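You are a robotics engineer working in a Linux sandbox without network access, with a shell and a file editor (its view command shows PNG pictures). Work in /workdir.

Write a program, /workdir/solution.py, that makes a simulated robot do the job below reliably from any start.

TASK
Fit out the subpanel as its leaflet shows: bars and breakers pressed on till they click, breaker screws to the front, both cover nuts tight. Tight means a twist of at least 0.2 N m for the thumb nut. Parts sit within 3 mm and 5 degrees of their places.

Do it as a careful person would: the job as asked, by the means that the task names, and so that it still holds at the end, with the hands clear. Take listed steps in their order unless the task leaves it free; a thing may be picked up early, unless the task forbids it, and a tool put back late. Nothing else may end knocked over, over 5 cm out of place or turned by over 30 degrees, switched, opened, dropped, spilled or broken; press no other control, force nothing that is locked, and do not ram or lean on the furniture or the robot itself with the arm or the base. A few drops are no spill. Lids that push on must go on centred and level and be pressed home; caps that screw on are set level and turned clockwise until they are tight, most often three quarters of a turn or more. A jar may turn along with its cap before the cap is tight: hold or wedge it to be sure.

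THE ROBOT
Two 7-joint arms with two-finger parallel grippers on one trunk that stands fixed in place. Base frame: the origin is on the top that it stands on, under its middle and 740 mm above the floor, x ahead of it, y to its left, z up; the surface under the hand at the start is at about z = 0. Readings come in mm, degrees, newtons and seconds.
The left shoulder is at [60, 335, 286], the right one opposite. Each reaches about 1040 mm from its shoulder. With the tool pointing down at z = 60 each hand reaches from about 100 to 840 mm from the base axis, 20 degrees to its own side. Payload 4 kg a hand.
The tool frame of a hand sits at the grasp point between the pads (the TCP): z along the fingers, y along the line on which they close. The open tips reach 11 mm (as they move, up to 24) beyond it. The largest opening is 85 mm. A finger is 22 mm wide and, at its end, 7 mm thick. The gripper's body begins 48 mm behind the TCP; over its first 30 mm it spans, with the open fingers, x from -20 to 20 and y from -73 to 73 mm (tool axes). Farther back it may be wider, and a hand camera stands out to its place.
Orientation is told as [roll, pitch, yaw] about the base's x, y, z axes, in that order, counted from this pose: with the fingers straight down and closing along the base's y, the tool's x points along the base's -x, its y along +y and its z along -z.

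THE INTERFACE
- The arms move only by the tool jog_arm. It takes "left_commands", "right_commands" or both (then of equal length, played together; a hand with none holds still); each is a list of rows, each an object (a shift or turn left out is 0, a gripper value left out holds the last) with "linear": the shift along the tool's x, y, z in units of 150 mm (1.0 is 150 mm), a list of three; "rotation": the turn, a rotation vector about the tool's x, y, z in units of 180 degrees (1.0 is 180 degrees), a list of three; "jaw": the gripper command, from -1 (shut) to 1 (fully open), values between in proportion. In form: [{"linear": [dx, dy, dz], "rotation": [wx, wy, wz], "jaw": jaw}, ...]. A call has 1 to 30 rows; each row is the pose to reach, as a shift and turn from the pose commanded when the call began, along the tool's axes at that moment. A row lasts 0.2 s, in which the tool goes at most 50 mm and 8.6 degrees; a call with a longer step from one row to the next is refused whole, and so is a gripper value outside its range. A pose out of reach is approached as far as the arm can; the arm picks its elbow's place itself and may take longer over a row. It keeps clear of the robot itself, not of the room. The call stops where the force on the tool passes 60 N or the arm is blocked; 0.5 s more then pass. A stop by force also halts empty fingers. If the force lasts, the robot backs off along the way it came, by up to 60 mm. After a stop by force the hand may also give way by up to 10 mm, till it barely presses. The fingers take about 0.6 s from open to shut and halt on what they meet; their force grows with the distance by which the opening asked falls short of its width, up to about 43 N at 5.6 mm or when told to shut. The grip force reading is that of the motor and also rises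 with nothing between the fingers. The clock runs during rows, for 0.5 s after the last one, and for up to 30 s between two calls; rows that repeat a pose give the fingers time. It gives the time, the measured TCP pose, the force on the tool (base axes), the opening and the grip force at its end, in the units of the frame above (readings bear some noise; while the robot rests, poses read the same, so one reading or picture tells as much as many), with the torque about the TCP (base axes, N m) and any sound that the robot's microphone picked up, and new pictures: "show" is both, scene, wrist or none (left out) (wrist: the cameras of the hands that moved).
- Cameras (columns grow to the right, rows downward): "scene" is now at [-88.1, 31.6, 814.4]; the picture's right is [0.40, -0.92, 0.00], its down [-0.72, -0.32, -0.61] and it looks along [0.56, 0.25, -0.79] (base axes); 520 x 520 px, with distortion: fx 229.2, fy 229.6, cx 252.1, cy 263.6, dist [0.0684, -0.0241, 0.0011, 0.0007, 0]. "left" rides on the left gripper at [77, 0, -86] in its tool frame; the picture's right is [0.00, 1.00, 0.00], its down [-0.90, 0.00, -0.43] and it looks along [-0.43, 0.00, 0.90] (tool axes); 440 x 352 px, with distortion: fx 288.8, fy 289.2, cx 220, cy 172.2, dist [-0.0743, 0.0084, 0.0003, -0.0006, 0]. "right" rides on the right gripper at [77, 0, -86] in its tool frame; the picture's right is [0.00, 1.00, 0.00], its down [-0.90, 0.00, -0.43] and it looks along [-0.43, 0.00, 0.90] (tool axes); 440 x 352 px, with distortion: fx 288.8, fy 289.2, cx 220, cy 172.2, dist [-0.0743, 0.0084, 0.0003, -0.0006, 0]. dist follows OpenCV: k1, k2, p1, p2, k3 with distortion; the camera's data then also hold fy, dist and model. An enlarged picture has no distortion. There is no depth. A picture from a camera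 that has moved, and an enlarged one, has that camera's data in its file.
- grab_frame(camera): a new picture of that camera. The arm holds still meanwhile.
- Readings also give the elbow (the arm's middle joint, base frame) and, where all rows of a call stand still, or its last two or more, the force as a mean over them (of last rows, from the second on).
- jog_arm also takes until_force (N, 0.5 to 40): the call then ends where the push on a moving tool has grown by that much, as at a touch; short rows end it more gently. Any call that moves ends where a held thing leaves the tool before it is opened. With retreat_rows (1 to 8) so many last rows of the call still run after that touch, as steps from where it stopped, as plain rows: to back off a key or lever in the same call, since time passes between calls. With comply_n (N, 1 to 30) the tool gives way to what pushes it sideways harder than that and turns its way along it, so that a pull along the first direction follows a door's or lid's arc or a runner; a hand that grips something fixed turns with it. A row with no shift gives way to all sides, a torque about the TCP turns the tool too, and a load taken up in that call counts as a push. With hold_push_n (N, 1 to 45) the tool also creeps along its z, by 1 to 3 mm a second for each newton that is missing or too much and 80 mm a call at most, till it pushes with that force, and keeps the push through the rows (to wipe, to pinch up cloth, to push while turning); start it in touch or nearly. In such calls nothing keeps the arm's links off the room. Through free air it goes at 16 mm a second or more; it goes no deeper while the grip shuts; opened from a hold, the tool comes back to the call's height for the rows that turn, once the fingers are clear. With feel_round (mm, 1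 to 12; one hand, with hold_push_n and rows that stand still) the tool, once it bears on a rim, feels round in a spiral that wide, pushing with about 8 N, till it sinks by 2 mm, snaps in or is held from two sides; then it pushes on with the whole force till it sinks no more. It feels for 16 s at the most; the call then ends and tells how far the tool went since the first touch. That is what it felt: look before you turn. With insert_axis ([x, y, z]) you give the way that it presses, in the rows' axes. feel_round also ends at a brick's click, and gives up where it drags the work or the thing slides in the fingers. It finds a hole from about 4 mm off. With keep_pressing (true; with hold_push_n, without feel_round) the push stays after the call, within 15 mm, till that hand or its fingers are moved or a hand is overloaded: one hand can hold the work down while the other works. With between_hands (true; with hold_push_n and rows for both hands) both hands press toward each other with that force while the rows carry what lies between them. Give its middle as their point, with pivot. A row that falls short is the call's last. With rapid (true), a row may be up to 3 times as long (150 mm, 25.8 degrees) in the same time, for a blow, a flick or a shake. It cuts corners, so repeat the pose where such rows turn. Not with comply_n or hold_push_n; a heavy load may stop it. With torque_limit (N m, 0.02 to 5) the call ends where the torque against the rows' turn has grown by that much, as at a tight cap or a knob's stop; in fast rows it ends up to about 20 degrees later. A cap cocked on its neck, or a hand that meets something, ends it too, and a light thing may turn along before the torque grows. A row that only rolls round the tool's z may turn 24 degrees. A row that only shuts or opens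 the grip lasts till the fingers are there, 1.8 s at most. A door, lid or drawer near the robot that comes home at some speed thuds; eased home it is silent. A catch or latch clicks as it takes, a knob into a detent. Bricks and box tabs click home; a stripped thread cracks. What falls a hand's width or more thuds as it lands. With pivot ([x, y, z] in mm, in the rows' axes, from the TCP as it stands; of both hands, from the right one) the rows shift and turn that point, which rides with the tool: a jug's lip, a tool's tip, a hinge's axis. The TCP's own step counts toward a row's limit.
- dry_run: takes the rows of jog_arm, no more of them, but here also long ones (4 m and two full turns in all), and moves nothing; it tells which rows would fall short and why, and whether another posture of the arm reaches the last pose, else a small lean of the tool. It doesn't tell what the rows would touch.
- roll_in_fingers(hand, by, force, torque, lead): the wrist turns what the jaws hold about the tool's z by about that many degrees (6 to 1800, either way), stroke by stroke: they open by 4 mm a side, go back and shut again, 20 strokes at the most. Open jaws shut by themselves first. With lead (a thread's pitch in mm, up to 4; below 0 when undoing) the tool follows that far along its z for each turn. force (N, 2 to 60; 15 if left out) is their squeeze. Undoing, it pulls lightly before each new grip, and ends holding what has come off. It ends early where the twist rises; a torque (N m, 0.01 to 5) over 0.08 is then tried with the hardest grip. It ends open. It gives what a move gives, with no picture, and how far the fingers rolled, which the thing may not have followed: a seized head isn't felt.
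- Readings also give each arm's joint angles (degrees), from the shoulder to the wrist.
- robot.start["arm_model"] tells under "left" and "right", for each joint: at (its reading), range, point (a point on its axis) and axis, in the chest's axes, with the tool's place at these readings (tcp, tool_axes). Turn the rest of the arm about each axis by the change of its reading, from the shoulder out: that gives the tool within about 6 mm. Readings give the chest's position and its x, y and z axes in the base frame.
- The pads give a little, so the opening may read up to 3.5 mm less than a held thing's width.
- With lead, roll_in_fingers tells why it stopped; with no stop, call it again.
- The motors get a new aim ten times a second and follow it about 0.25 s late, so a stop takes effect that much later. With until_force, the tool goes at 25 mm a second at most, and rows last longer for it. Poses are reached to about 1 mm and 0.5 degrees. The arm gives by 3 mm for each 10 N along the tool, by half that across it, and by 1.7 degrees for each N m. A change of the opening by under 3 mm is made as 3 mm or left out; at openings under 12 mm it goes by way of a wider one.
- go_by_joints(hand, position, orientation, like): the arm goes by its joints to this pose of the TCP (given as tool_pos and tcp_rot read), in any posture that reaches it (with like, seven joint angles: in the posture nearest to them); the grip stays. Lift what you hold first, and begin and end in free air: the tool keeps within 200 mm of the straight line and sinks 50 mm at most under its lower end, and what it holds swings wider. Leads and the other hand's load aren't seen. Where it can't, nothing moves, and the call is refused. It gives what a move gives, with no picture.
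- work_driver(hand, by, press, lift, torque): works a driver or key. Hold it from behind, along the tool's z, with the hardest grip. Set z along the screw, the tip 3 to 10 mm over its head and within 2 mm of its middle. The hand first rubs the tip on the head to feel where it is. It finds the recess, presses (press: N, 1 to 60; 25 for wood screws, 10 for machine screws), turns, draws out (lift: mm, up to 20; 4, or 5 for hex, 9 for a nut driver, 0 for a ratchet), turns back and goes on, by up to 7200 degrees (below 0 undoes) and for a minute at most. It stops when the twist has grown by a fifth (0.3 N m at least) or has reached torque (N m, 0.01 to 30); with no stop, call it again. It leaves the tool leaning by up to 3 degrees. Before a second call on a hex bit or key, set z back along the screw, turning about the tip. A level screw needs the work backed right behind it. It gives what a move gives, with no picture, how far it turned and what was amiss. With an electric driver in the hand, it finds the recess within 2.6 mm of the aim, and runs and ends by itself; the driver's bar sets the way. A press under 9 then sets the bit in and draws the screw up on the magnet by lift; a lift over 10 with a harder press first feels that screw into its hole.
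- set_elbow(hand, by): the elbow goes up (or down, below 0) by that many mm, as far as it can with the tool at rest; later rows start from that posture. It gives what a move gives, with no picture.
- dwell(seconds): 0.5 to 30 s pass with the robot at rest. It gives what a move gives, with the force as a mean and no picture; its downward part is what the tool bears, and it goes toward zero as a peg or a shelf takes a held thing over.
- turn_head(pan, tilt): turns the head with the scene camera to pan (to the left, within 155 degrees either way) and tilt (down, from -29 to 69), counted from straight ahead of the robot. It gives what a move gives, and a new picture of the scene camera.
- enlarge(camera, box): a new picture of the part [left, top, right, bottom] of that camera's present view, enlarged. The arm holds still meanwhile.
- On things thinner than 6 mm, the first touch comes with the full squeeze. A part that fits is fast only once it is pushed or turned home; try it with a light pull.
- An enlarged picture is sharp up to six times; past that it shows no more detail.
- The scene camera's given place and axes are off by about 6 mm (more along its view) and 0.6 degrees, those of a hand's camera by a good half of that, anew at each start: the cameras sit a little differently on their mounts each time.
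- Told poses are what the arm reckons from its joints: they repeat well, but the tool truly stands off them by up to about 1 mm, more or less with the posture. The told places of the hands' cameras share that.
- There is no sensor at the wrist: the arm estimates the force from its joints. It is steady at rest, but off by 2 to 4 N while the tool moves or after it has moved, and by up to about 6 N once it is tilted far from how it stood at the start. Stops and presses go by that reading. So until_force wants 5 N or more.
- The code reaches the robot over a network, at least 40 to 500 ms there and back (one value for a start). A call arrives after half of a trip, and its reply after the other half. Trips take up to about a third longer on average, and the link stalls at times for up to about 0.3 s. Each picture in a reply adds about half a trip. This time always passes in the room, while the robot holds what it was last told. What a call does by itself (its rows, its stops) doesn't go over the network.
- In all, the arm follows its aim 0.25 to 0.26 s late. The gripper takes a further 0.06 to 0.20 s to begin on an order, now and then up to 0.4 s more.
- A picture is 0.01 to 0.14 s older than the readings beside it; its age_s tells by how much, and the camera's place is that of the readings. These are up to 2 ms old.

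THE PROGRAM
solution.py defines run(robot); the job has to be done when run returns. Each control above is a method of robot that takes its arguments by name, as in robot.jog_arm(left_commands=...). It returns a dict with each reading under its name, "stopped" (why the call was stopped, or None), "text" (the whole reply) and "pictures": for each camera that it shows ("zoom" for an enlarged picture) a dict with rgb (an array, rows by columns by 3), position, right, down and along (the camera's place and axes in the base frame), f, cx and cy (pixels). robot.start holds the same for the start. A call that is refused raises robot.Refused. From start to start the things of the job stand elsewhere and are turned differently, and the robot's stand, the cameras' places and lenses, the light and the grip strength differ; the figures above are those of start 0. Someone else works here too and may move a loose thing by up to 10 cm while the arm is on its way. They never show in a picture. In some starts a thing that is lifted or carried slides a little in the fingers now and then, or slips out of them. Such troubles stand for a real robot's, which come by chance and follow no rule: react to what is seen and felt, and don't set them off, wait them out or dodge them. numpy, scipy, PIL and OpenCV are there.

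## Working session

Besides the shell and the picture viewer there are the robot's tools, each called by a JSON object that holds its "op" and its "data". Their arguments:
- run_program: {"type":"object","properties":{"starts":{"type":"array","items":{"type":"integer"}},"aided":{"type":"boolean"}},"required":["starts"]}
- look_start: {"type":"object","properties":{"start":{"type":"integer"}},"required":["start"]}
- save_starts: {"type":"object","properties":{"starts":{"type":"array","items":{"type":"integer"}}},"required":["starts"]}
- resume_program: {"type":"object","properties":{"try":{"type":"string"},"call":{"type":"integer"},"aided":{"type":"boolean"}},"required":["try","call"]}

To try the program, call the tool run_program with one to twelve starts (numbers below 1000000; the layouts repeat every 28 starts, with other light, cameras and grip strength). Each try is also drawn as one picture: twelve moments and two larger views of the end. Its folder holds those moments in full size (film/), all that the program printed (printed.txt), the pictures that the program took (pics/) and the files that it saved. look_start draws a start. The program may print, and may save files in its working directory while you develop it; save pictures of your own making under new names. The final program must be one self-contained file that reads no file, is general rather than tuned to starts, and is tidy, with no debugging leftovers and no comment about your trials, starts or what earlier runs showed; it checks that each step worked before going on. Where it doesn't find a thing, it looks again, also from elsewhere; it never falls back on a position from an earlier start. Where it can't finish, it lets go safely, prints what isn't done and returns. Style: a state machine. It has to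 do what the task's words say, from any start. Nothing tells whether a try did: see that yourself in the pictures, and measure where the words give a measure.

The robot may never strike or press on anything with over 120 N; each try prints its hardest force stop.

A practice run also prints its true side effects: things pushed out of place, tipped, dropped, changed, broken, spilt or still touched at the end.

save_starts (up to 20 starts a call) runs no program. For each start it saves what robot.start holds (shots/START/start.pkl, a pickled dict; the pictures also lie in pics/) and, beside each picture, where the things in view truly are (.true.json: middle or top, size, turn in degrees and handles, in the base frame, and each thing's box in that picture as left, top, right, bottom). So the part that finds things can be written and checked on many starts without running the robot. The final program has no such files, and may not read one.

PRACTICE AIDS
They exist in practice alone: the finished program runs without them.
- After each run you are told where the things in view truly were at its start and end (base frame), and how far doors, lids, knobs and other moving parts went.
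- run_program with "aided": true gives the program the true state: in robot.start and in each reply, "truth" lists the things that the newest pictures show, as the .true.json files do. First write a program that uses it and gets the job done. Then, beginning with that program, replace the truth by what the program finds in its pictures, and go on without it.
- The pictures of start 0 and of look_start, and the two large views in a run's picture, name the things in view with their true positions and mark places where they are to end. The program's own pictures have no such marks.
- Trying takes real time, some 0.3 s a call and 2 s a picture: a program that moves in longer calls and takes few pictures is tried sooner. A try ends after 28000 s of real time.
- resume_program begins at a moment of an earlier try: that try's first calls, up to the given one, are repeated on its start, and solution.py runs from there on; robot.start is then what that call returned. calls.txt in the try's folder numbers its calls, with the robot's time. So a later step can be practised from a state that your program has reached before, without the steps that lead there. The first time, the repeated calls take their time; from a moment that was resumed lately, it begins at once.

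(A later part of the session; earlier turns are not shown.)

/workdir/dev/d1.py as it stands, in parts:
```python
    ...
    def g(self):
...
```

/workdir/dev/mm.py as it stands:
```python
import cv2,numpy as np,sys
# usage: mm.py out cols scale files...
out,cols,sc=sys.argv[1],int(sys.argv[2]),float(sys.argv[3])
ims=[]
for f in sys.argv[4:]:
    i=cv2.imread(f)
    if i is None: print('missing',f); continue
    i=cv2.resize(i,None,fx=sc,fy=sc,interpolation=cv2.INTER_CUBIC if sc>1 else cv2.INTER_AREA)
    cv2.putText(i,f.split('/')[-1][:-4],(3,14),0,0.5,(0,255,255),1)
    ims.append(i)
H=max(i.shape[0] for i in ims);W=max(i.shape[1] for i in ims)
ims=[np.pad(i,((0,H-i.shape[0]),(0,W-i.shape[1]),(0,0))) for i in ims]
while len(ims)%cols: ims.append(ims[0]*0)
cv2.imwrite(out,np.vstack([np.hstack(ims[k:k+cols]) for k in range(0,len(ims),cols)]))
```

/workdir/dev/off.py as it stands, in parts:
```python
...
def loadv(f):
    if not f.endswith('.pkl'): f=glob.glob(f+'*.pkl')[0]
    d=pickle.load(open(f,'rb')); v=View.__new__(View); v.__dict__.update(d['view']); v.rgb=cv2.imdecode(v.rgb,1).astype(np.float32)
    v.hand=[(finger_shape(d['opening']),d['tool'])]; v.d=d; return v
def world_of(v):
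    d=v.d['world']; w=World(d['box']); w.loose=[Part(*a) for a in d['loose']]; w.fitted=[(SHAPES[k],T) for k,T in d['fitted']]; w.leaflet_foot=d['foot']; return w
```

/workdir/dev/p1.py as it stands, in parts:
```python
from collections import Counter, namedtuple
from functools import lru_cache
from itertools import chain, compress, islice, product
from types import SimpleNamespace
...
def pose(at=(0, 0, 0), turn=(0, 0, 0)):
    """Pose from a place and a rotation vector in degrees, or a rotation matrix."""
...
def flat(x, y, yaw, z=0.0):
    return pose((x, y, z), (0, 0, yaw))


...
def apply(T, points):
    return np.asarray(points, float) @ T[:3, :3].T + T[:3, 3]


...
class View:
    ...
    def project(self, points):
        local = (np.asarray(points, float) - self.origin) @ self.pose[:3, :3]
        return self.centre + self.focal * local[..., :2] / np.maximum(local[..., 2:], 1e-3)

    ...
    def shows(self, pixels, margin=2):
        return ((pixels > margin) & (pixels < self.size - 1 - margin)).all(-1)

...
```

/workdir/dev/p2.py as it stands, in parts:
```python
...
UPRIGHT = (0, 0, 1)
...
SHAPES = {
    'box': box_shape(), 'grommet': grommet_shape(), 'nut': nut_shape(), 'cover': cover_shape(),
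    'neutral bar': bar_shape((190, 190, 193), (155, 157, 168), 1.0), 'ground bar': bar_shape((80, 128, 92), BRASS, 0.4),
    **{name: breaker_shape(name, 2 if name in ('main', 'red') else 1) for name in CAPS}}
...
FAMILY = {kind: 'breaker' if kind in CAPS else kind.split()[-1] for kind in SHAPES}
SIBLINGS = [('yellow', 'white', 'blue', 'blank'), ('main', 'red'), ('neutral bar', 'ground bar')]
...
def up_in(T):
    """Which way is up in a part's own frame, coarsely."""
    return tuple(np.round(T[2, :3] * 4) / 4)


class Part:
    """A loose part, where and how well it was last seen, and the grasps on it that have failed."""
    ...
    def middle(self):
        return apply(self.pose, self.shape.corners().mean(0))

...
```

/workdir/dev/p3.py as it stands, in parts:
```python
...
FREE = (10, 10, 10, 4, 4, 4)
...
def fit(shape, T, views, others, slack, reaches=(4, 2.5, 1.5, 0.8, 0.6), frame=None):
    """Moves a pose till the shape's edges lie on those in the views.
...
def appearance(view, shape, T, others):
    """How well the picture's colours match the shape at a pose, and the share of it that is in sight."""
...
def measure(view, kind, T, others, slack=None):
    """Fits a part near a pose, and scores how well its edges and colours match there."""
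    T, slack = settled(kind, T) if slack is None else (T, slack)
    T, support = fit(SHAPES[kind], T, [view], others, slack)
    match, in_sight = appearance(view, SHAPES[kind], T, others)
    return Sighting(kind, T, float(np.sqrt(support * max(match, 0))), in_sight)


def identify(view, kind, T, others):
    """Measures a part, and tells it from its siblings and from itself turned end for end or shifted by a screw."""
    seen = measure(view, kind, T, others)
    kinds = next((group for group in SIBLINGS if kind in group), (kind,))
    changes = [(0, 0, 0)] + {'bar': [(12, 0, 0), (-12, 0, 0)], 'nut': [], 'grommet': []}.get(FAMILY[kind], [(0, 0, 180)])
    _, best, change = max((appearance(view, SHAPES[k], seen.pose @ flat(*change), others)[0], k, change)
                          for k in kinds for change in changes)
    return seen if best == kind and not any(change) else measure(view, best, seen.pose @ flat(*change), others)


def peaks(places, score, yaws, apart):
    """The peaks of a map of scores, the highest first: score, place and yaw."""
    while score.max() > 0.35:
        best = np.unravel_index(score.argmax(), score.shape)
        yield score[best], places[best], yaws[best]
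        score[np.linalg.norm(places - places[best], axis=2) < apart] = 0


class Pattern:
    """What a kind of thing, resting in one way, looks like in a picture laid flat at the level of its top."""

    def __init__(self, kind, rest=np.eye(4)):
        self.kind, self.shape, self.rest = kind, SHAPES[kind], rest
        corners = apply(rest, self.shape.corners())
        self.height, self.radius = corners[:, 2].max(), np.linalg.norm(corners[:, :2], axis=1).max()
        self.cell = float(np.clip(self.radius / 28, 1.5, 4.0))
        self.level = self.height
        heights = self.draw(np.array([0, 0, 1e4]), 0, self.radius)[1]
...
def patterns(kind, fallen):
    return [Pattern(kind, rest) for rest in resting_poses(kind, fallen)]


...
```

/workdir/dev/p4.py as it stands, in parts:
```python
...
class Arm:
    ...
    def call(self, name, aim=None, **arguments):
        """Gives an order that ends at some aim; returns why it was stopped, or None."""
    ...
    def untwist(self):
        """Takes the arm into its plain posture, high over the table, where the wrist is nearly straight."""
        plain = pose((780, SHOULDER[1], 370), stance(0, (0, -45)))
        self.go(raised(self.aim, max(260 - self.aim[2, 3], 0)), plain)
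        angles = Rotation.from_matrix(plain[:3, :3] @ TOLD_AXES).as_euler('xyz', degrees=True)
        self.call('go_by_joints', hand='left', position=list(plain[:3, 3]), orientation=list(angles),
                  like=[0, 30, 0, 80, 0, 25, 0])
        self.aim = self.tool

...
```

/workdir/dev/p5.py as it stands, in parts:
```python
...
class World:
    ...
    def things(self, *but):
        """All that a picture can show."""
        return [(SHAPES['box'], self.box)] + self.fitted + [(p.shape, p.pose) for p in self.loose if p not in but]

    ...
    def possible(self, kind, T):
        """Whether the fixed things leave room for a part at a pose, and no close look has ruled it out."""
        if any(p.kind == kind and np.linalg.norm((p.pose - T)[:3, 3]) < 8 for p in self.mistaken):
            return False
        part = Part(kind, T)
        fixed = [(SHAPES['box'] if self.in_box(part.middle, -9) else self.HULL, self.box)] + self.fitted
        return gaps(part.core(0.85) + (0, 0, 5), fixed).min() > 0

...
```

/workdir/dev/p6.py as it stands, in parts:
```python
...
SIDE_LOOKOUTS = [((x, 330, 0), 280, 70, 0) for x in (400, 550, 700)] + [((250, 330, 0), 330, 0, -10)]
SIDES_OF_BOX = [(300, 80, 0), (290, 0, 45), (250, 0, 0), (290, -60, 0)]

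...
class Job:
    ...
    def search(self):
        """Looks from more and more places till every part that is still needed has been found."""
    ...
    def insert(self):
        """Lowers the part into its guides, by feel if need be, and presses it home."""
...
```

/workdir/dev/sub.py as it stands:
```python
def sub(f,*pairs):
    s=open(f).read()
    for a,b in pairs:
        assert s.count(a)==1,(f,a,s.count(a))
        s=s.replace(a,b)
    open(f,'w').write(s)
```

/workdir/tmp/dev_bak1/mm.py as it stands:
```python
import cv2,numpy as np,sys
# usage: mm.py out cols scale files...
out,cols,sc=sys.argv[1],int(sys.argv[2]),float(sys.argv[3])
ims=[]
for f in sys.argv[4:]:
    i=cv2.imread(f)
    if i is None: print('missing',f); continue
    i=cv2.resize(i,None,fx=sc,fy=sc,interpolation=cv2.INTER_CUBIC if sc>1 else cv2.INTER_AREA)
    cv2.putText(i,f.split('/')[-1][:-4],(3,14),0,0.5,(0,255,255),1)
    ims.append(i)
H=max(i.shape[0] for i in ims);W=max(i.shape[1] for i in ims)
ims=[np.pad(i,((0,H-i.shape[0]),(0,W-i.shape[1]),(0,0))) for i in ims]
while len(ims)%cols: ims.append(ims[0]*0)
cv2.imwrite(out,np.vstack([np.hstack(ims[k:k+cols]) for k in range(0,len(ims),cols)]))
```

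```bash
cd /workdir; grep "take_in" runs/026_start6/log.txt | sed 's/  */ /g' | cut -c1-260 | tail -50; grep -h "^ *plan\|FORCED" runs/026_start6/log.txt | uniq | tail -30 | cut -c1-130
```

```text
 take_in v072_search 39.2s fallen=True new [] gone [] missing {'white': 1}
 take_in v073_inspect 34.4s fallen=True new [] gone [] missing {'white': 1}
 take_in v076_inspect 22.4s fallen=True new [] gone [] missing {'white': 1}
 take_in v079_inspect 30.7s fallen=True new [] gone [] missing {'white': 1}
 take_in v083_inspect 27.2s fallen=True new [] gone [] missing {'white': 1}
 take_in v085_search 24.1s fallen=True new ['yellow [780. 399. 9.] -17 up0.0 s0.73'] gone [] missing {'white': 1}
 take_in v086_search 26.0s fallen=True new [] gone [] missing {'white': 1}
 take_in v087_search 24.3s fallen=True new [] gone [] missing {'white': 1}
 take_in v088_search 30.8s fallen=True new [] gone [] missing {'white': 1}
 take_in v089_search 23.8s fallen=True new [] gone [] missing {'white': 1}
 take_in v090_search 12.8s fallen=True new ['white [919. 368. 9.] -9 up0.0 s0.56'] gone [] missing {}
 take_in v091_inspect 11.6s fallen=True new [] gone [] missing {}
 take_in v095_inspect 12.4s fallen=True new [] gone [] missing {}
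 take_in v097_search 21.9s fallen=True new ['yellow [890. 256. 0.] 6 up1.0 s0.77'] gone [] missing {}
 take_in v098_inspect 12.6s fallen=True new [] gone [] missing {}
 take_in v102_inspect 10.9s fallen=True new [] gone [] missing {}
 take_in v105_inspect 0.3s fallen=True new [] gone [] missing {}
 take_in v108_inspect 0.4s fallen=True new [] gone [] missing {}
 take_in v110_search 15.9s fallen=True new [] gone [] missing {'white': 1}
 take_in v111_search 17.6s fallen=True new ['white [392. 338. 9.] 155 up0.0 s0.76'] gone [] missing {}
 take_in v112_inspect 14.7s fallen=True new [] gone [] missing {}
 take_in v115_inspect 0.3s fallen=True new [] gone [] missing {}
 take_in v119_inspect 0.2s fallen=True new [] gone [] missing {}
 take_in v121_search 23.9s fallen=True new ['blue [818. 211. -0.] -7 up1.0 s0.76'] gone [] missing {}
 take_in v122_inspect 13.0s fallen=True new [] gone [] missing {}
 take_in v126_inspect 5.7s fallen=True new [] gone [] missing {}
 take_in v128_search 23.7s fallen=True new ['white [1014. 188. 9.] 12 up0.0 s0.89'] gone [] missing {}
 take_in v129_search 24.5s fallen=True new [] gone [] missing {'white': 1}
 take_in v130_search 13.6s fallen=True new [] gone [] missing {'white': 1}
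 take_in v131_search 12.9s fallen=True new [] gone [] missing {'white': 1}
 take_in v132_search 17.6s fallen=True new [] gone [] missing {'white': 1}
 take_in v133_search 13.5s fallen=True new [] gone [] missing {'white': 1}
 take_in v134_search 11.8s fallen=True new [] gone [] missing {'white': 1}
 take_in v135_search 29.2s fallen=True new [] gone [] missing {'white': 1}
 take_in v136_search 31.6s fallen=True new [] gone [] missing {'white': 1}
 take_in v137_search 22.2s fallen=True new [] gone [] missing {'white': 1}
 take_in v138_search 19.1s fallen=True new [] gone [] missing {'white': 1}
 take_in v139_search 14.1s fallen=True new [] gone [] missing {'white': 1}
 take_in v140_search 12.5s fallen=True new [] gone [] missing {'white': 1}
 take_in v141_search 12.6s fallen=True new [] gone [] missing {'white': 1}
 take_in v142_search 13.2s fallen=True new [] gone [] missing {'white': 1}
 take_in v143_search 14.1s fallen=True new [] gone [] missing {'white': 1}
 take_in v144_search 13.0s fallen=True new [] gone [] missing {'white': 1}
 take_in v145_search 11.5s fallen=True new ['white [1014. 187. 9.] 8 up0.0 s0.89'] gone [] missing {}
 take_in v146_search 14.7s fallen=True new [] gone [] missing {'white': 1}
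 take_in v147_search 13.3s fallen=True new [] gone [] missing {'white': 1}
 take_in v148_search 13.1s fallen=True new [] gone [] missing {'white': 1}
 take_in v149_search 18.0s fallen=True new [] gone [] missing {'white': 1}
 take_in v150_search 14.2s fallen=True new [] gone [] missing {'white': 1}
 take_in v151_search 10.7s fallen=True new [] gone [] missing {'white': 1}
     plan fit red [619.2 384.6  -0.1] yaw -90 w 44/58 spin -90 lean [-0.1  0.1] to [625.5 192. ]
     plan fit yellow [760.2 369.7  -0.3] yaw -3 w 44/58 spin -3 lean [-0.2 -5.2] to [596.9 192.2]
     plan fit yellow [759.3 371.   -0.2] yaw -3 w 44/58 spin -3 lean [-0.3 -4.8] to [596.9 192.2]
FORCED DROP yellow tilt -3
     plan fit yellow [869.2 147.3   0. ] yaw 4 w 44/58 spin 4 lean [  2.  -29.9] to [596.9 192.2]
     plan fit yellow [870.  148.2   0. ] yaw 3 w 44/58 spin 3 lean [  1.8 -29.9] to [596.9 192.2]
     plan fit yellow [892.2 251.5  -0.1] yaw 11 w 44/58 spin 11 lean [  5.6 -29.4] to [577.9 192.3]
     plan fit yellow [891.5 251.1   0.1] yaw 11 w 44/58 spin 11 lean [  5.7 -29.4] to [577.9 192.3]
FORCED DROP yellow tilt 0
     plan fit yellow [889.5 256.5   0. ] yaw 6 w 44/58 spin 6 lean [  2.5 -25. ] to [577.9 192.3]
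     plan fit yellow [888.7 256.4  -0. ] yaw 5 w 44/58 spin 5 lean [  2.2 -24.7] to [577.9 192.3]
     plan set down white [918.5 368.6   9.1] yaw -124 w 75/83 spin 3 lean [  1.6 -35. ] to [692.9 417.8]
     plan set down white [917.  368.2   9. ] yaw -11 w 75/83 spin 2 lean [  1.2 -34.9] to [692.9 417.8]
     plan set down white [692.9 417.8   9.3] yaw 158 w 44/58 spin 90 lean [24.9 -0.3] to [386.6 368.6]
     plan set down white [694.8 418.5   9.4] yaw 80 w 44/58 spin 89 lean [24.9 -0.4] to [386.6 368.6]
     plan fit white [386.6 368.6  -0.7] yaw 45 w 44/58 spin 45 lean [-0.1 -0.2] to [558.8 192.4]
     plan set down white [387.9 367.4  -0.1] yaw -136 w 44/58 spin 44 lean [-0.2  0.1] to [404.4 350.5]
FORCED DROP white tilt -20
     plan set down white [391.6 337.7   9.1] yaw 155 w 75/83 spin -134 lean [-32.3  31.3] to [440.8 404.2]
     plan set down white [391.9 337.4   9.1] yaw -118 w 75/83 spin -134 lean [-32.5  31.1] to [440.8 404.2]
     plan fit white [440.8 404.2  -0.6] yaw -0 w 44/58 spin -0 lean [-0.1 -0.2] to [558.8 192.4]
     plan fit white [440.4 404.1  -0.2] yaw -1 w 44/58 spin -1 lean [-0.1  0.3] to [558.8 192.4]
     plan fit blue [800.7 215.5  -0.3] yaw 1 w 44/58 spin 1 lean [ 0.2 -9.9] to [539.8 192.6]
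     plan fit blue [801.  214.4  -0.1] yaw 2 w 44/58 spin 2 lean [  0.2 -10. ] to [539.8 192.6]
FORCED DROP blue tilt -15
     plan fit blue [818.1 211.2  -0. ] yaw -7 w 44/58 spin -7 lean [ -1.8 -14.9] to [539.8 192.6]
     plan fit blue [818. 212.   0.] yaw -7 w 44/58 spin -7 lean [ -1.9 -15. ] to [539.8 192.6]
     plan set down white [1002.8  165.4   -0.2] yaw 18 w 48/62 spin -4 lean [ -3.9 -55. ] to [728.5 366.3]
     plan set down white [1003.3  166.5   -0.2] yaw 18 w 48/62 spin -4 lean [ -3.9 -54.9] to [728.5 366.3]
FORCED DROP white tilt -18
```

```bash
cd /workdir/runs; python ../dev/mm.py /workdir/tmp/m.png 3 0.75 026_start2/v162*.jpg 026_start2/v175*.jpg 026_start2/v199*.jpg 026_start2/v133*.jpg 026_start6/v090*.jpg 026_start6/v128*.jpg; grep "take_in v13[2-4]\|take_in v12[89]" 026_start2/log.txt | cut -c1-250;  grep "take_in v05[0-9]" 026_start6/log.txt | cut -c1-250
```

```text
     take_in v132_search 17.0s fallen=True new ['yellow [520. 416.   9.] -81 up0.0 s0.65'] gone ['nut [482. 424.  -0.] 8 up1.0 s0.51'] missing {'nut': 1}
     take_in v133_search 16.2s fallen=True new [] gone [] missing {'nut': 1}
     take_in v134_search 18.9s fallen=True new ['nut [525. 456.  13.] -166 up-0.0 s0.84'] gone ['yellow [521. 413.   9.] -31 up0.0 s0.64'] missing {'yellow': 1}
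     take_in v050_inspect 0.7s fallen=True new [] gone [] missing {}
     take_in v052_search 48.0s fallen=True new [] gone ['yellow [956. 375.  -0.] 25 up1.0 s0.00', 'white [903. 371.   0.] -7 up1.0 s0.25'] missing {'red': 1, 'yellow': 1, 'white': 1}
     take_in v053_search 34.2s fallen=True new ['red [849. 384.  19.] -7 up0.0 s0.67', 'yellow [977. 385.   9.] 3 up0.0 s0.65'] gone [] missing {'white': 1}
     take_in v054_search 26.4s fallen=True new [] gone [] missing {'white': 1}
     take_in v055_search 25.0s fallen=True new [] gone [] missing {'white': 1}
     take_in v056_search 29.5s fallen=True new [] gone [] missing {'white': 1}
     take_in v057_search 46.5s fallen=True new [] gone [] missing {'white': 1}
     take_in v058_search 40.0s fallen=True new [] gone [] missing {'white': 1}
     take_in v059_search 39.0s fallen=True new [] gone [] missing {'white': 1}
```

View /workdir/tmp/m.png

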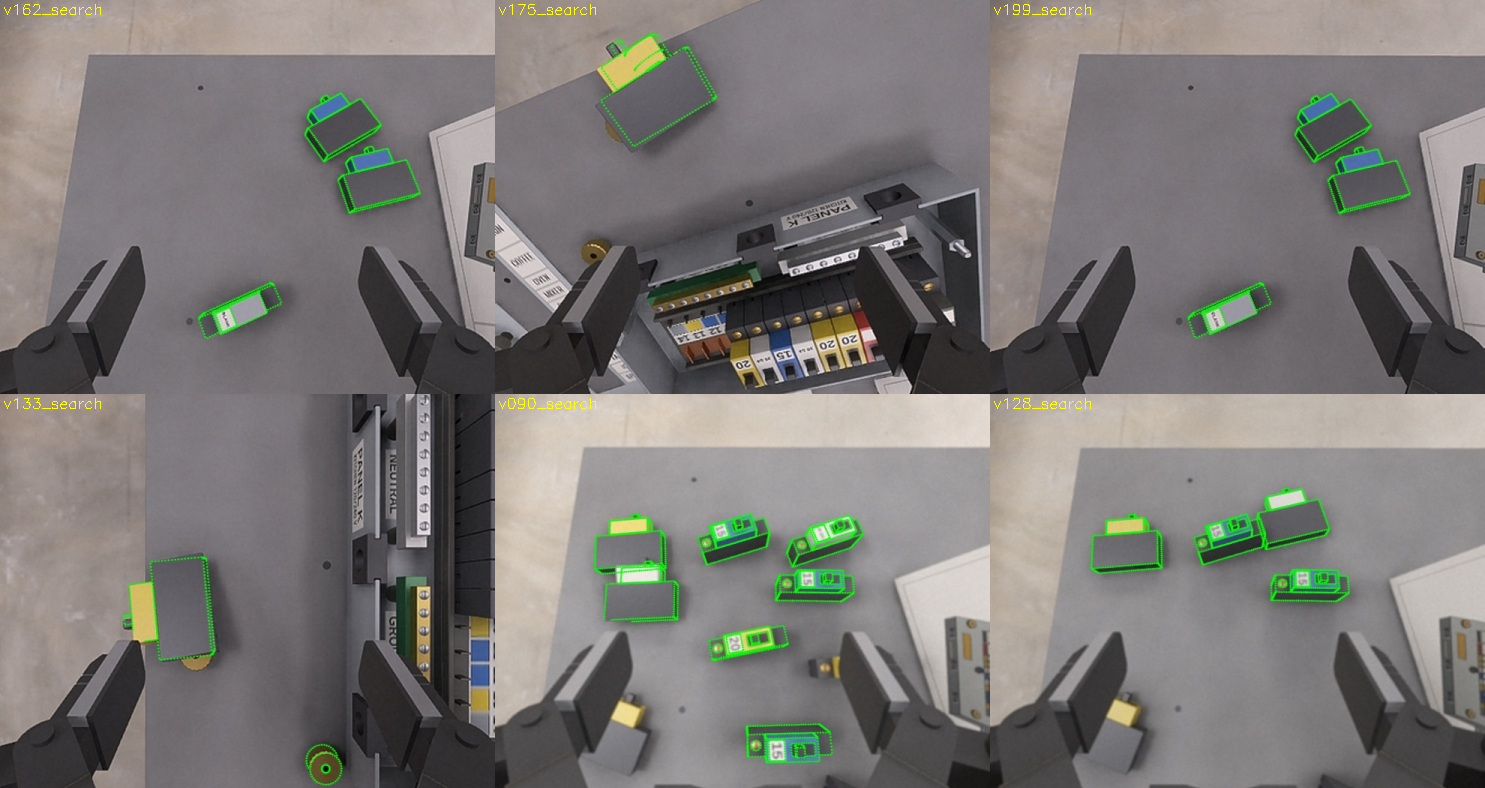

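View /workdir/runs/026_start2/film.png

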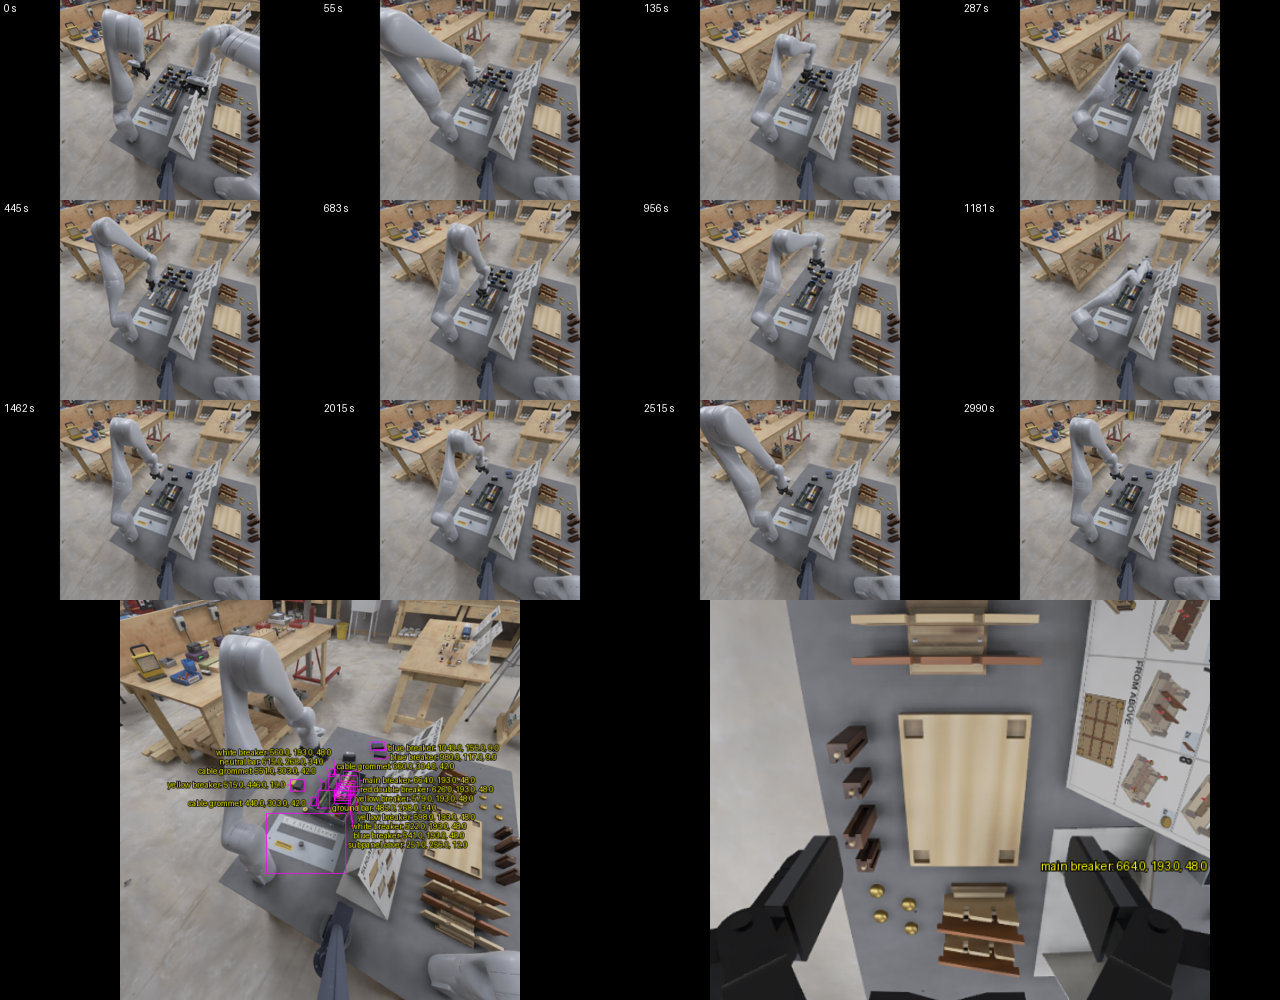

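```bash
cd /workdir/dev; cat t21.py; cat t20.py; cat mock.py; sed -n 1,24p ../runs/026_start0/log.txt | cut -c1-230
```

```text
from t20 import *
# planner sim with one fallen part per step (each tried on a copy of the world)
import copy
rng=np.random.default_rng(int(sys.argv[1])); stats=Counter()
def clone(w):
    v=World(w.box); v.leaflet_foot=w.leaflet_foot; v.fitted=list(w.fitted); v.loose=[Part(p.kind,p.pose) for p in w.loose]; return v
def finish(w,part,steps):
    """plays on till the part is fitted"""
    log=[]
    for kind,seat in steps:
        for _ in range(9):
            m=w.plan(kind,seat)
            if m is None: return 'NOPLAN',log
            if m.purpose!='fit' or m.part is part: log.append(('*' if m.part is part else '')+m.purpose[:3]+('^' if up_in(m.goal)==UPRIGHT else '_'))
            if m.purpose=='fit':
                w.loose.remove(m.part); w.fitted.append((m.part.shape,m.goal))
                if m.part is part: return 'ok',log
                break
            m.part.pose=m.goal
        else: return 'LOOP',log
for s in map(int,sys.argv[2:]):
    box,parts,foot=refs[s]; w=World(box); w.leaflet_foot=foot; w.loose=[Part(k,T) for k,T in parts]; steps=leaflet()
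    while steps:
        kind,seat=steps[0]; m=w.plan(kind,seat)
        if m.purpose!='stroke' and m.part.kind!='cover' and rng.random()<0.5:
            v=clone(w); p=v.loose[w.loose.index(m.part)]; T0=p.pose; rests=resting_poses(p.kind,True)[1:]
            for _ in range(60):
                r=rng.integers(len(rests)) if FAMILY[p.kind]!='breaker' or rng.random()<.2 else rng.integers(2)
                p.pose=flat(*(T0[:2,3]+rng.normal(0,22,2)),yaw_of(T0)+rng.normal(0,30))@rests[r]
                f,l=v.room(placed(raised(p.pose,2),p.shape.points.astype(np.float32)),[q for q in v.loose if q is not p])
                if min(f.min(),l.min(initial=9))>1 and not v.in_box(p.middle,5): break
            else: p=None
            if p:
                T=p.pose; t=time.time(); res,log=finish(v,p,steps); stats[FAMILY[p.kind],res]+=1
                if res!='ok' or len(log)>4: print(s,21-len(steps),p.kind,r,apply(T,p.shape.corners().mean(0)).round(),'z-axis',T[:3,2].round(1),res,' '.join(log),f'{time.time()-t:.0f}s',flush=True)
        if m.purpose=='fit': w.loose.remove(m.part); w.fitted.append((m.part.shape,m.goal)); steps.pop(0)
        else: m.part.pose=m.goal
print(sorted(stats.items()))
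from t12 import *
# planner sim from the first world of each logged run
refs=dict(ref)
for d in sorted(glob.glob('/workdir/runs/0[12][09]_start*')):
    fs=sorted(glob.glob(d+'/v*_inspect.pkl'))
    if fs:
        w=pickle.load(open(fs[0],'rb'))['world']; refs[int(d.split('start')[1])]=(w['box'],[(k,T) for k,T,_ in w['loose']],w['foot'])
if __name__=='__main__':
    for s in sorted(refs):
        print(s); simulate(*refs[s],0)
"""Crash test: runs solution.py against a crude fake robot. usage: mock.py layout seed [p_drop] [p_jam]"""
import sys,os,pickle,glob,runpy,numpy as np
from scipy.spatial.transform import Rotation
os.system('rm -rf /tmp/mock%s'%sys.argv[2]); os.makedirs('/tmp/mock%s'%sys.argv[2],exist_ok=True); os.chdir('/tmp/mock%s'%sys.argv[2])
G={'__name__':'sol'}; exec(compile(open('/workdir/solution.py').read(),'solution.py','exec'),G)
for k in 'pose flat inv apply cast SHAPES Part raised resting_poses yaw_of FITTING FAMILY stance unit tip_of'.split(): globals()[k]=G[k]
rng=np.random.default_rng(int(sys.argv[2])); PD,PJ=[float(x) for x in (sys.argv[3:]+['0','0'])[:2]]
w=pickle.load(open(sorted(glob.glob(f'/workdir/runs/020_start{sys.argv[1]}/v*_inspect.pkl'))[0],'rb'))['world']
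JOB=[]; _i=G['Job'].__init__
def init(self,r): JOB.append(self); _i(self,r)
G['Job'].__init__=init
AX=np.diag([-1.,1,-1]); CAM=pose((77,0,-86),np.array([[0,1,0],[-.9026,0,-.4305],[-.4305,0,.9026]]).T)
class R:
    class Refused(Exception): pass
    def __init__(s):
        s.aim=s.tool=pose((450,430,340),AX); s.w=85.; s.F=0; s.t=0; s.held=None; s.parts=[Part(k,T) for k,T,_ in w['loose']]; s.jam=False; s.clicked=False
    def reply(s,stopped=None,text='',pics=None):
        s.t+=2
        return {'left_tool_pos':list(s.tool[:3,3]),'left_tcp_rot':list(Rotation.from_matrix(s.tool[:3,:3]@AX).as_euler('xyz',degrees=True)),'left_width':s.w,'left_force':[0,0,s.F],
          'right_tool_pos':[370,-30,350],'right_tcp_rot':[0,0,0],'left_joint angles':[0,30,0,80,0,-5 if rng.random()<.02 else 70,0],'left_gripper_force':0,'time':s.t,'stopped':stopped,'text':text,'pictures':pics}
    def dwell(s,seconds): return s.reply()
    def pic(s,f,cx,cy):
        C=s.tool@CAM; u,v=np.meshgrid(np.arange(440)+.5,np.arange(352)+.5); rays=unit(np.dstack([(u-cx)/f,(v-cy)/f,u*0+1]).reshape(-1,3)@C[:3,:3].T)
        _,c=cast([(SHAPES['box'],w['box'])]+[(p.shape,p.pose) for p in s.parts],C[:3,3],rays)
        rgb=G['cv2'].GaussianBlur(c.reshape(352,440,3),(0,0),.7)+rng.normal(0,1.5,(352,440,3))
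        return dict(rgb=rgb.clip(0,255).astype(np.uint8),f=f,fy=f,cx=cx,cy=cy,position=C[:3,3],right=C[:3,0],down=C[:3,1],along=C[:3,2])
    def grab_frame(s,camera): return s.reply(pics={'left':s.pic(289,220,176)|{'dist':[0,0,0,0,0]}})
    def enlarge(s,camera,box):
        k=440/(box[2]-box[0]); return s.reply(pics={'zoom':s.pic(289*k,(220-box[0])*k,(176-box[1])*k)})
    def go_by_joints(s,hand,position,orientation,like):
        s.aim=s.tool=pose(position,Rotation.from_euler('xyz',orientation,degrees=True).as_matrix()@AX); s.follow(); return s.reply()
    def follow(s):
        if s.held: s.held[0].pose=s.tool@s.held[1]
    def roll_in_fingers(s,**k):
        if rng.random()<.5: return s.reply()
        if rng.random()<PJ: return s.reply('the jaws are shut, and hold nothing')
        s.last.pose=JOB[0].goal; return s.reply('the twist at the wrist rose to the torque asked for')
    def jog_arm(s,left_commands=None,right_commands=None,until_force=None,feel_round=None,**k):
        j=JOB[0]; base=s.aim; text=''; xy=s.tool[:2,3]
        if feel_round:
            s.jam=rng.random()<.5; s.aim=s.tool; s.F=0; return s.reply('it sank')
        for r in left_commands or []:
            prev=s.aim; s.aim=base@pose(np.multiply(r['linear'],150),np.multiply(r['rotation'],180)); d=inv(prev)@s.aim
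            if np.linalg.norm(d[:3,3])>50.01 or np.linalg.norm(G['turn_of'](d))>(24 if np.abs(G['turn_of'](d)[:2]).max()<.01 else 8.6): print('ROW TOO LONG',d[:3,3],G['turn_of'](d)); s.aim=base; raise s.Refused('row too long')
            pen=0
            if s.held:
                p,h=s.held; T=s.aim@h; pen=-min(apply(T,p.shape.points)[:,2].min(),T[2,3] if T[2,2]>.99 else 99)
                if j.goal is not None and np.linalg.norm((T-j.goal)[:2,3])<25 and j.move.purpose=='fit':
                    f=FITTING[FAMILY[p.kind]]; pen=j.goal[2,3]+(f.entry if s.jam else f.rest+(f.clicks and not s.clicked))-T[2,3]
                    if f.clicks and pen>14 and not s.clicked and not s.jam: s.clicked=True; text='heard: snap'
                if s.drop and T[2,3]>s.drop:
                    rests=resting_poses(p.kind,True); s.held=None; s.w=0; s.tool=s.aim
                    for _ in range(30):
                        p.pose=flat(*(s.T0[:2,3]+rng.normal(0,10,2)),yaw_of(s.T0)+rng.normal(0,15))@rests[rng.integers(len(rests))]
                        if G['gaps'](p.core(1.05),[(j.world.HULL,w['box'])]+[(q.shape,q.pose) for q in s.parts if q is not p]).min()>0: break
                    else: p.pose=s.T0
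                    print('  mock drop',p.kind,p.pose[2,:3].round(1)); return s.reply('the held thing left the tool')
            elif j.move and j.move.purpose=='stroke' and s.w==0 and np.linalg.norm((s.aim-j.move.part.pose@j.move.grasp)[:2,3])<6:
                pen=(j.move.part.pose@j.move.grasp)[2,3]-s.aim[2,3]
                if pen>0 and np.linalg.norm(d[:2,3])>1 and not until_force: min(s.parts,key=lambda p:np.linalg.norm(p.middle-j.move.part.middle)).pose=j.move.goal
            pen=max(pen,0); s.tool=raised(s.aim,pen)
            if s.held and pen>0 and s.F>0: s.tool[:2,3]=xy
            xy=s.tool[:2,3]; s.F=1.5*pen; s.follow()
            if 'jaw' in r:
                o=(r['jaw']+1)/2*85
                if s.held and o>s.w+1:
                    p=s.last=s.held[0]; s.held=None
                    if j.move.purpose!='fit' or not j.world.in_box(p.middle): rest=G['rest_near'](p.kind,p.pose); Q=p.pose@inv(rest); p.pose=flat(*Q[:2,3],yaw_of(Q))@rest
                if not s.held:
                    s.w=o
                    if o==0 and j.held is not None:
                        p=min(s.parts,key=lambda p:np.linalg.norm(p.middle-j.move.part.middle)); s.held=(p,inv(s.tool)@p.pose); s.w=j.move.width; s.T0=p.pose
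                        s.clicked=False; s.jam=rng.random()<PJ; s.drop=p.pose[2,3]+35 if rng.random()<PD else 0
            if until_force and pen>1: s.aim=s.tool; s.F=0; return s.reply('touch, as was asked')
        return s.reply(text=text)
if os.environ.get('PHANTOM'):
    _s=G['Job'].search
    def search(self):
        if not hasattr(self,'ph'): self.ph=self.world.loose.append(Part('grommet',flat(367,255,90),.9)); self.world.loose.remove(next(p for p in self.world.loose if p.kind=='grommet'))
        return _s(self)
    G['Job'].search=search
G['run'](R())
prepare [grommet #1] t=0 effort=0
   3 t=3 jog_ p=[451.  434.8 341.9] s=180 l=[0. 0.] e=[0. 0. 0.] F=[-0.1  0.   0. ] w=85.1 g=0.0 j=[2, 13, 22, 86, -5, 82, -160]  
   4 t=8 jog_ p=[451.  434.7 341.8] s=180 l=[0. 0.] e=[ 0.  -0.1 -0.1] F=[-0.6 -1.7  0.6] w=85.1 g=0.1 j=[2, 13, 22, 86, -5, 82, -160]  
   5 t=14 jog_30 p=[780.2 335.3 370.5] s=-0 l=[  0. -45.] e=[0.2 0.3 0.5] F=[ 1.1 -0.7  1.2] w=85.1 g=0.1 j=[-8, 28, -12, 74, 11, 33, -7]  
   6 t=15 jog_1 p=[779.9 335.5 370.3] s=0 l=[  0. -45.] e=[-0.1  0.5  0.3] F=[ 1.5 -0.1  1.4] w=85.1 g=0.0 j=[-8, 28, -12, 75, 11, 33, -7]  
   7 t=17 go_b p=[779.9 334.9 370.3] s=0 l=[  0. -45.] e=[-0.1 -0.1  0.3] F=[ 1.  -2.2 -1. ] w=85.1 g=0.1 j=[-1, 28, -1, 75, 0, 33, 0]  
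find_box [grommet #1] t=17 effort=0
   8 t=20 jog_9 p=[529.5 249.2 288.5] s=0 l=[  0. -25.] e=[-0.1  0.2 -0.7] F=[ 2.4 -1.4 -1.2] w=85.1 g=0.1 j=[14, 8, 0, 107, 9, 40, -19]  
   9 t=21 dwel p=[530.  249.2 288.4] s=0 l=[  0. -25.] e=[ 0.4  0.2 -0.8] F=[ 2.4 -1.4 -1.3] w=85.1 g=0.1 j=[14, 9, 0, 107, 9, 40, -19]  
   look v001_find_box f=267 call 10
   11 t=29 jog_15 p=[557.  269.6 203.6] s=80 l=[-0. -0.] e=[ 1.1 -0.2 -1.1] F=[ 1.2 -1.7 -0.4] w=85.1 g=0.2 j=[16, 31, 15, 85, -9, 65, -79]  
   12 t=30 dwel p=[556.9 269.8 203.8] s=80 l=[-0. -0.] e=[ 1.   0.  -0.9] F=[ 1.2 -1.7 -0.4] w=85.1 g=0.1 j=[16, 31, 15, 85, -9, 65, -79]  
   look v002_find_box f=278 call 13
   14 t=37 jog_17 p=[457.  218.4 177. ] s=0 l=[  0. -45.] e=[ 1.6  0.2 -0.7] F=[ 1.8 -0.3  1.1] w=85.1 g=0.0 j=[-13, 26, -58, 145, 114, 51, -140]  
   15 t=39 dwel p=[456.9 218.5 176.9] s=0 l=[  0. -45.] e=[ 1.5  0.3 -0.8] F=[ 1.9 -0.4  1.1] w=85.1 g=0.1 j=[-13, 26, -58, 145, 114, 51, -140]  
   look v003_find_box f=272 call 16
   17 t=43 jog_12 p=[780.3 334.4 369.4] s=0 l=[  0. -45.] e=[ 0.3 -0.6 -0.6] F=[-1.2 -0.1 -0.8] w=85.1 g=0.2 j=[-32, 40, -62, 74, 61, 47, -38]  
  TROUBLE go_by_joints was refused: it found no way there; nothing moved
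recover [grommet #1] t=43 effort=3
find_box [grommet #1] t=43 effort=3
   18 t=44 jog_3 p=[779.6 336.1 369.6] s=-0 l=[ -0. -45.] e=[-0.4  1.1 -0.4] F=[ 0.9 -0.2  0.8] w=85.1 g=0.0 j=[-32, 41, -63, 74, 61, 46, -37]  
   19 t=48 go_b p=[780.  335.4 370.1] s=-0 l=[ -0. -45.] e=[0.  0.4 0.1] F=[-0.1 -1.2  0.8] w=85.1 g=0.0 j=[-2, 28, -2, 75, 0, 32, 1]  
   20 t=51 jog_9 p=[529.9 248.1 289.1] s=0 l=[  0. -25.] e=[ 0.3 -0.9 -0.1] F=[-1.7 -2.6 -1.4] w=85.1 g=0.0 j=[14, 9, 1, 106, 9, 41, -19]  
   21 t=52 dwel p=[530.3 248.3 289. ] s=0 l=[  0. -25.] e=[ 0.7 -0.7 -0.2] F=[-1.7 -2.4 -1.5] w=85.1 g=0.1 j=[14, 9, 1, 106, 9, 41, -19]  
```

```bash
cd /workdir/dev; cp p*.py ../bak/; python - <<'E'
from sub import sub
sub('p1.py',("from functools import lru_cache\n","from contextlib import suppress\nfrom functools import lru_cache\n"))
sub('p4.py',("""        self.call('go_by_joints', hand='left', position=list(plain[:3, 3]), orientation=list(angles),
                  like=[0, 30, 0, 80, 0, 25, 0])
""","""        with suppress(Trouble):
            self.call('go_by_joints', hand='left', position=list(plain[:3, 3]), orientation=list(angles),
                      like=[0, 30, 0, 80, 0, 25, 0])
"""))
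sub('p6.py',("(290, 0, 45)","(290, 0, 36)"))
sub('p3.py',('''def identify(view, kind, T, others):
    """Measures a part, and tells it from its siblings and from itself turned end for end or shifted by a screw."""
    seen = measure(view, kind, T, others)
    kinds = next((group for group in SIBLINGS if kind in group), (kind,))
    changes = [(0, 0, 0)] + {'bar': [(12, 0, 0), (-12, 0, 0)], 'nut': [], 'grommet': []}.get(FAMILY[kind], [(0, 0, 180)])
    _, best, change = max((appearance(view, SHAPES[k], seen.pose @ flat(*change), others)[0], k, change)
                          for k in kinds for change in changes)
    return seen if best == kind and not any(change) else measure(view, best, seen.pose @ flat(*change), others)
''','''def identify(view, kind, T, others):
    """Measures a part, and tells it from its siblings and from itself turned round or shifted by a screw."""
    seen = measure(view, kind, T, others)
    kinds = next((group for group in SIBLINGS if kind in group), (kind,))
    changes = [] if FAMILY[kind] in ('nut', 'grommet') else [flat(0, 0, 180)]
    if FAMILY[kind] == 'bar':
        changes = [flat(12, 0, 0), flat(-12, 0, 0)] if up_in(T) == UPRIGHT else [pose((0, 0, 13.1), (0, 180, 0))]
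    rivals = [(k, S) for k in kinds for S in [seen.pose] + [seen.pose @ change for change in changes]]
    best, T = max(rivals, key=lambda rival: appearance(view, SHAPES[rival[0]], rival[1], others)[0])
    return seen if best == kind and T is seen.pose else measure(view, best, T, others)


def propped(view, seen, others):
    """Tries whether a part that matches poorly where it would rest flat is propped up on something instead."""
    shape, guesses = SHAPES[seen.kind], []
    corners = apply(seen.pose, shape.corners())
    top = np.array([*corners.mean(0)[:2], corners[:, 2].max()])
    level = [axis for axis in seen.pose[:3, :3].T if abs(axis[2]) < 0.5]
    for axis, angle in product(level, (-36, -24, -12, 12, 24, 36)):
        T = pose(top, angle * axis) @ pose(-top) @ seen.pose
        guesses.append(pose((top - view.origin) * apply(T, shape.points)[:, 2].min() / (view.origin - top)[2]) @ T)
    guesses.sort(key=lambda T: -appearance(view, shape, T, others)[0])
    fits = (fit(shape, T, [view], others, FREE, (8, 6, 4))[0] for T in guesses[:4])
    best = max((measure(view, seen.kind, T, others) for T in fits), key=lambda sighting: sighting.score)
    plausible = -3 < apply(best.pose, shape.points)[:, 2].min() < 20
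    return best if plausible and best.score > seen.score + 0.08 else seen
'''))
E
cat > t23.py <<'E'
import sys; sys.path.insert(0,'/workdir/dev')
exec(open('/workdir/dev/off.py').read())
out=[]
for r,kind,ns,at in [('026_start2','yellow',range(132,153),(520,440)),('026_start6','white',range(53,91),(940,370))]:
    for n in ns:
        v=loadv(f'/workdir/runs/{r}/v{n:03d}')
        if not v.shows(v.project((*at,10)),40): continue
        w=world_of(v); w.loose=[p for p in w.loose if np.linalg.norm(p.middle[:2]-at)>35]
        t=time.time(); gs=[g for pat in patterns(kind,True) for g in pat.search(v,3,w.things(),[],lambda g:w.possible(kind,g[1]))]
        gs=[g for g in sorted(gs,key=lambda g:-g[0]) if np.linalg.norm(Part(kind,g[1]).middle[:2]-at)<40][:3]; t1=time.time()-t
        row=[]
        for c,T in gs:
            t=time.time(); s=identify(v,kind,T,w.things()); s2=propped(v,s,w.things()); row.append((s2.score,s2))
            print(r,n,f'{t1:.1f}s {time.time()-t:.1f}s c{c:.2f} {s.kind} {s.score:.2f} up{np.array(up_in(s.pose))} -> {s2.score:.2f} sight {s2.in_sight:.2f}',Part(kind,s2.pose).middle.round(),s2.pose[2,:3],apply(s2.pose,SHAPES[kind].points)[:,2].min().round(1),flush=True)
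        if not gs: print(r,n,'no guess')
E
time python t23.py
```

```text
026_start2 132 13.4s 0.5s c0.81 yellow 0.65 up[ 1. -0.  0.] -> 0.91 sight 1.00 [516. 445.  18.] [ 0.97 -0.26 -0.01] -0.6
026_start2 132 13.4s 0.5s c0.81 yellow 0.65 up[ 1. -0.  0.] -> 0.91 sight 1.00 [516. 445.  18.] [ 0.97 -0.26 -0.01] -0.7
026_start2 132 13.4s 0.6s c0.80 yellow 0.66 up[ 1. -0.  0.] -> 0.91 sight 1.00 [516. 445.  18.] [ 0.97 -0.26 -0.01] -0.6
026_start2 133 11.2s 0.8s c0.82 yellow 0.57 up[ 1. -0.  0.] -> 0.82 sight 0.98 [516. 445.  19.] [ 0.96 -0.29 -0.03] -0.7
026_start2 133 11.2s 0.8s c0.82 yellow 0.57 up[ 1. -0.  0.] -> 0.82 sight 0.98 [516. 445.  19.] [ 0.96 -0.29 -0.03] -0.7
026_start2 133 11.2s 0.5s c0.82 yellow 0.41 up[-0.  1.  0.] -> 0.55 sight 1.00 [529. 430.  46.] [-0.07  1.    0.03] 7.4
026_start2 134 17.4s 0.5s c0.89 yellow 0.60 up[ 1. -0.  0.] -> 0.75 sight 1.00 [516. 445.  19.] [ 0.97 -0.25 -0.07] 0.5
026_start2 134 17.4s 0.4s c0.89 yellow 0.60 up[ 1. -0.  0.] -> 0.75 sight 1.00 [516. 445.  19.] [ 0.97 -0.25 -0.07] 0.5
026_start2 134 17.4s 0.4s c0.88 yellow 0.60 up[ 1. -0.  0.] -> 0.75 sight 1.00 [516. 445.  19.] [ 0.97 -0.25 -0.07] 0.5
026_start2 135 no guess
026_start6 53 11.7s 0.5s c0.74 white 0.40 up[1. 0. 0.] -> 0.40 sight 1.00 [952. 367.   9.] [1. 0. 0.] 0.0
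026_start6 53 11.7s 0.5s c0.74 white 0.40 up[1. 0. 0.] -> 0.40 sight 1.00 [952. 367.   9.] [1. 0. 0.] 0.0
026_start6 53 11.7s 0.5s c0.73 white 0.42 up[1. 0. 0.] -> 0.60 sight 1.00 [948. 369.  23.] [ 0.97 -0.02  0.25] 4.7
026_start6 54 11.2s 0.8s c0.73 white 0.49 up[1. 0. 0.] -> 0.72 sight 1.00 [951. 368.  22.] [0.94 0.02 0.33] 1.6
026_start6 54 11.2s 0.7s c0.71 white 0.50 up[1. 0. 0.] -> 0.72 sight 1.00 [951. 368.  22.] [0.94 0.02 0.33] 1.6
026_start6 54 11.2s 0.6s c0.65 white 0.31 up[-0. -0.  1.] -> 0.31 sight 1.00 [967. 349.  33.] [-0. -0.  1.] -0.0
026_start6 58 11.6s 0.6s c0.79 white 0.49 up[-1. -0.  0.] -> 0.77 sight 1.00 [950. 370.  20.] [-0.96  0.04  0.28] 0.5
026_start6 58 11.6s 0.6s c0.78 white 0.51 up[-1.  0.  0.] -> 0.76 sight 1.00 [950. 369.  20.] [-0.95  0.    0.32] 0.6
026_start6 58 11.6s 0.6s c0.77 white 0.49 up[-1. -0.  0.] -> 0.77 sight 1.00 [950. 370.  20.] [-0.96  0.04  0.28] 0.5
026_start6 73 10.5s 0.5s c0.83 white 0.52 up[-1.  0.  0.] -> 0.76 sight 1.00 [951. 369.  19.] [-0.95 -0.01  0.3 ] 0.2
026_start6 73 10.5s 0.6s c0.83 white 0.52 up[-1.  0.  0.] -> 0.76 sight 1.00 [951. 369.  19.] [-0.95 -0.01  0.3 ] 0.2
026_start6 73 10.5s 0.6s c0.83 white 0.52 up[-1.  0.  0.] -> 0.76 sight 1.00 [951. 369.  19.] [-0.95 -0.01  0.3 ] 0.2
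026_start6 86 15.9s 0.6s c0.71 white 0.45 up[-1. -0. -0.] -> 0.73 sight 1.00 [942. 361.  37.] [-0.98  0.19  0.04] 19.8
026_start6 86 15.9s 0.5s c0.71 white 0.45 up[-1. -0. -0.] -> 0.73 sight 1.00 [942. 361.  37.] [-0.98  0.19  0.04] 19.8
026_start6 86 15.9s 0.5s c0.61 white 0.26 up[-0. -0.  1.] -> 0.41 sight 0.97 [952. 346.  47.] [0.24 0.07 0.97] 10.1
026_start6 90 12.1s 0.5s c0.74 white 0.56 up[-1. -0.  0.] -> 0.78 sight 1.00 [951. 368.  22.] [-0.95 -0.03  0.32] 2.1
026_start6 90 12.1s 0.6s c0.74 white 0.56 up[-1. -0.  0.] -> 0.78 sight 1.00 [951. 368.  22.] [-0.95 -0.03  0.32] 2.1
026_start6 90 12.1s 0.5s c0.66 blank 0.31 up[-0.  0.  1.] -> 0.47 sight 1.00 [970. 348.  46.] [ 0.12 -0.12  0.99] 7.9
real	2m25.431s
user	2m8.941s
sys	0m1.222s
```

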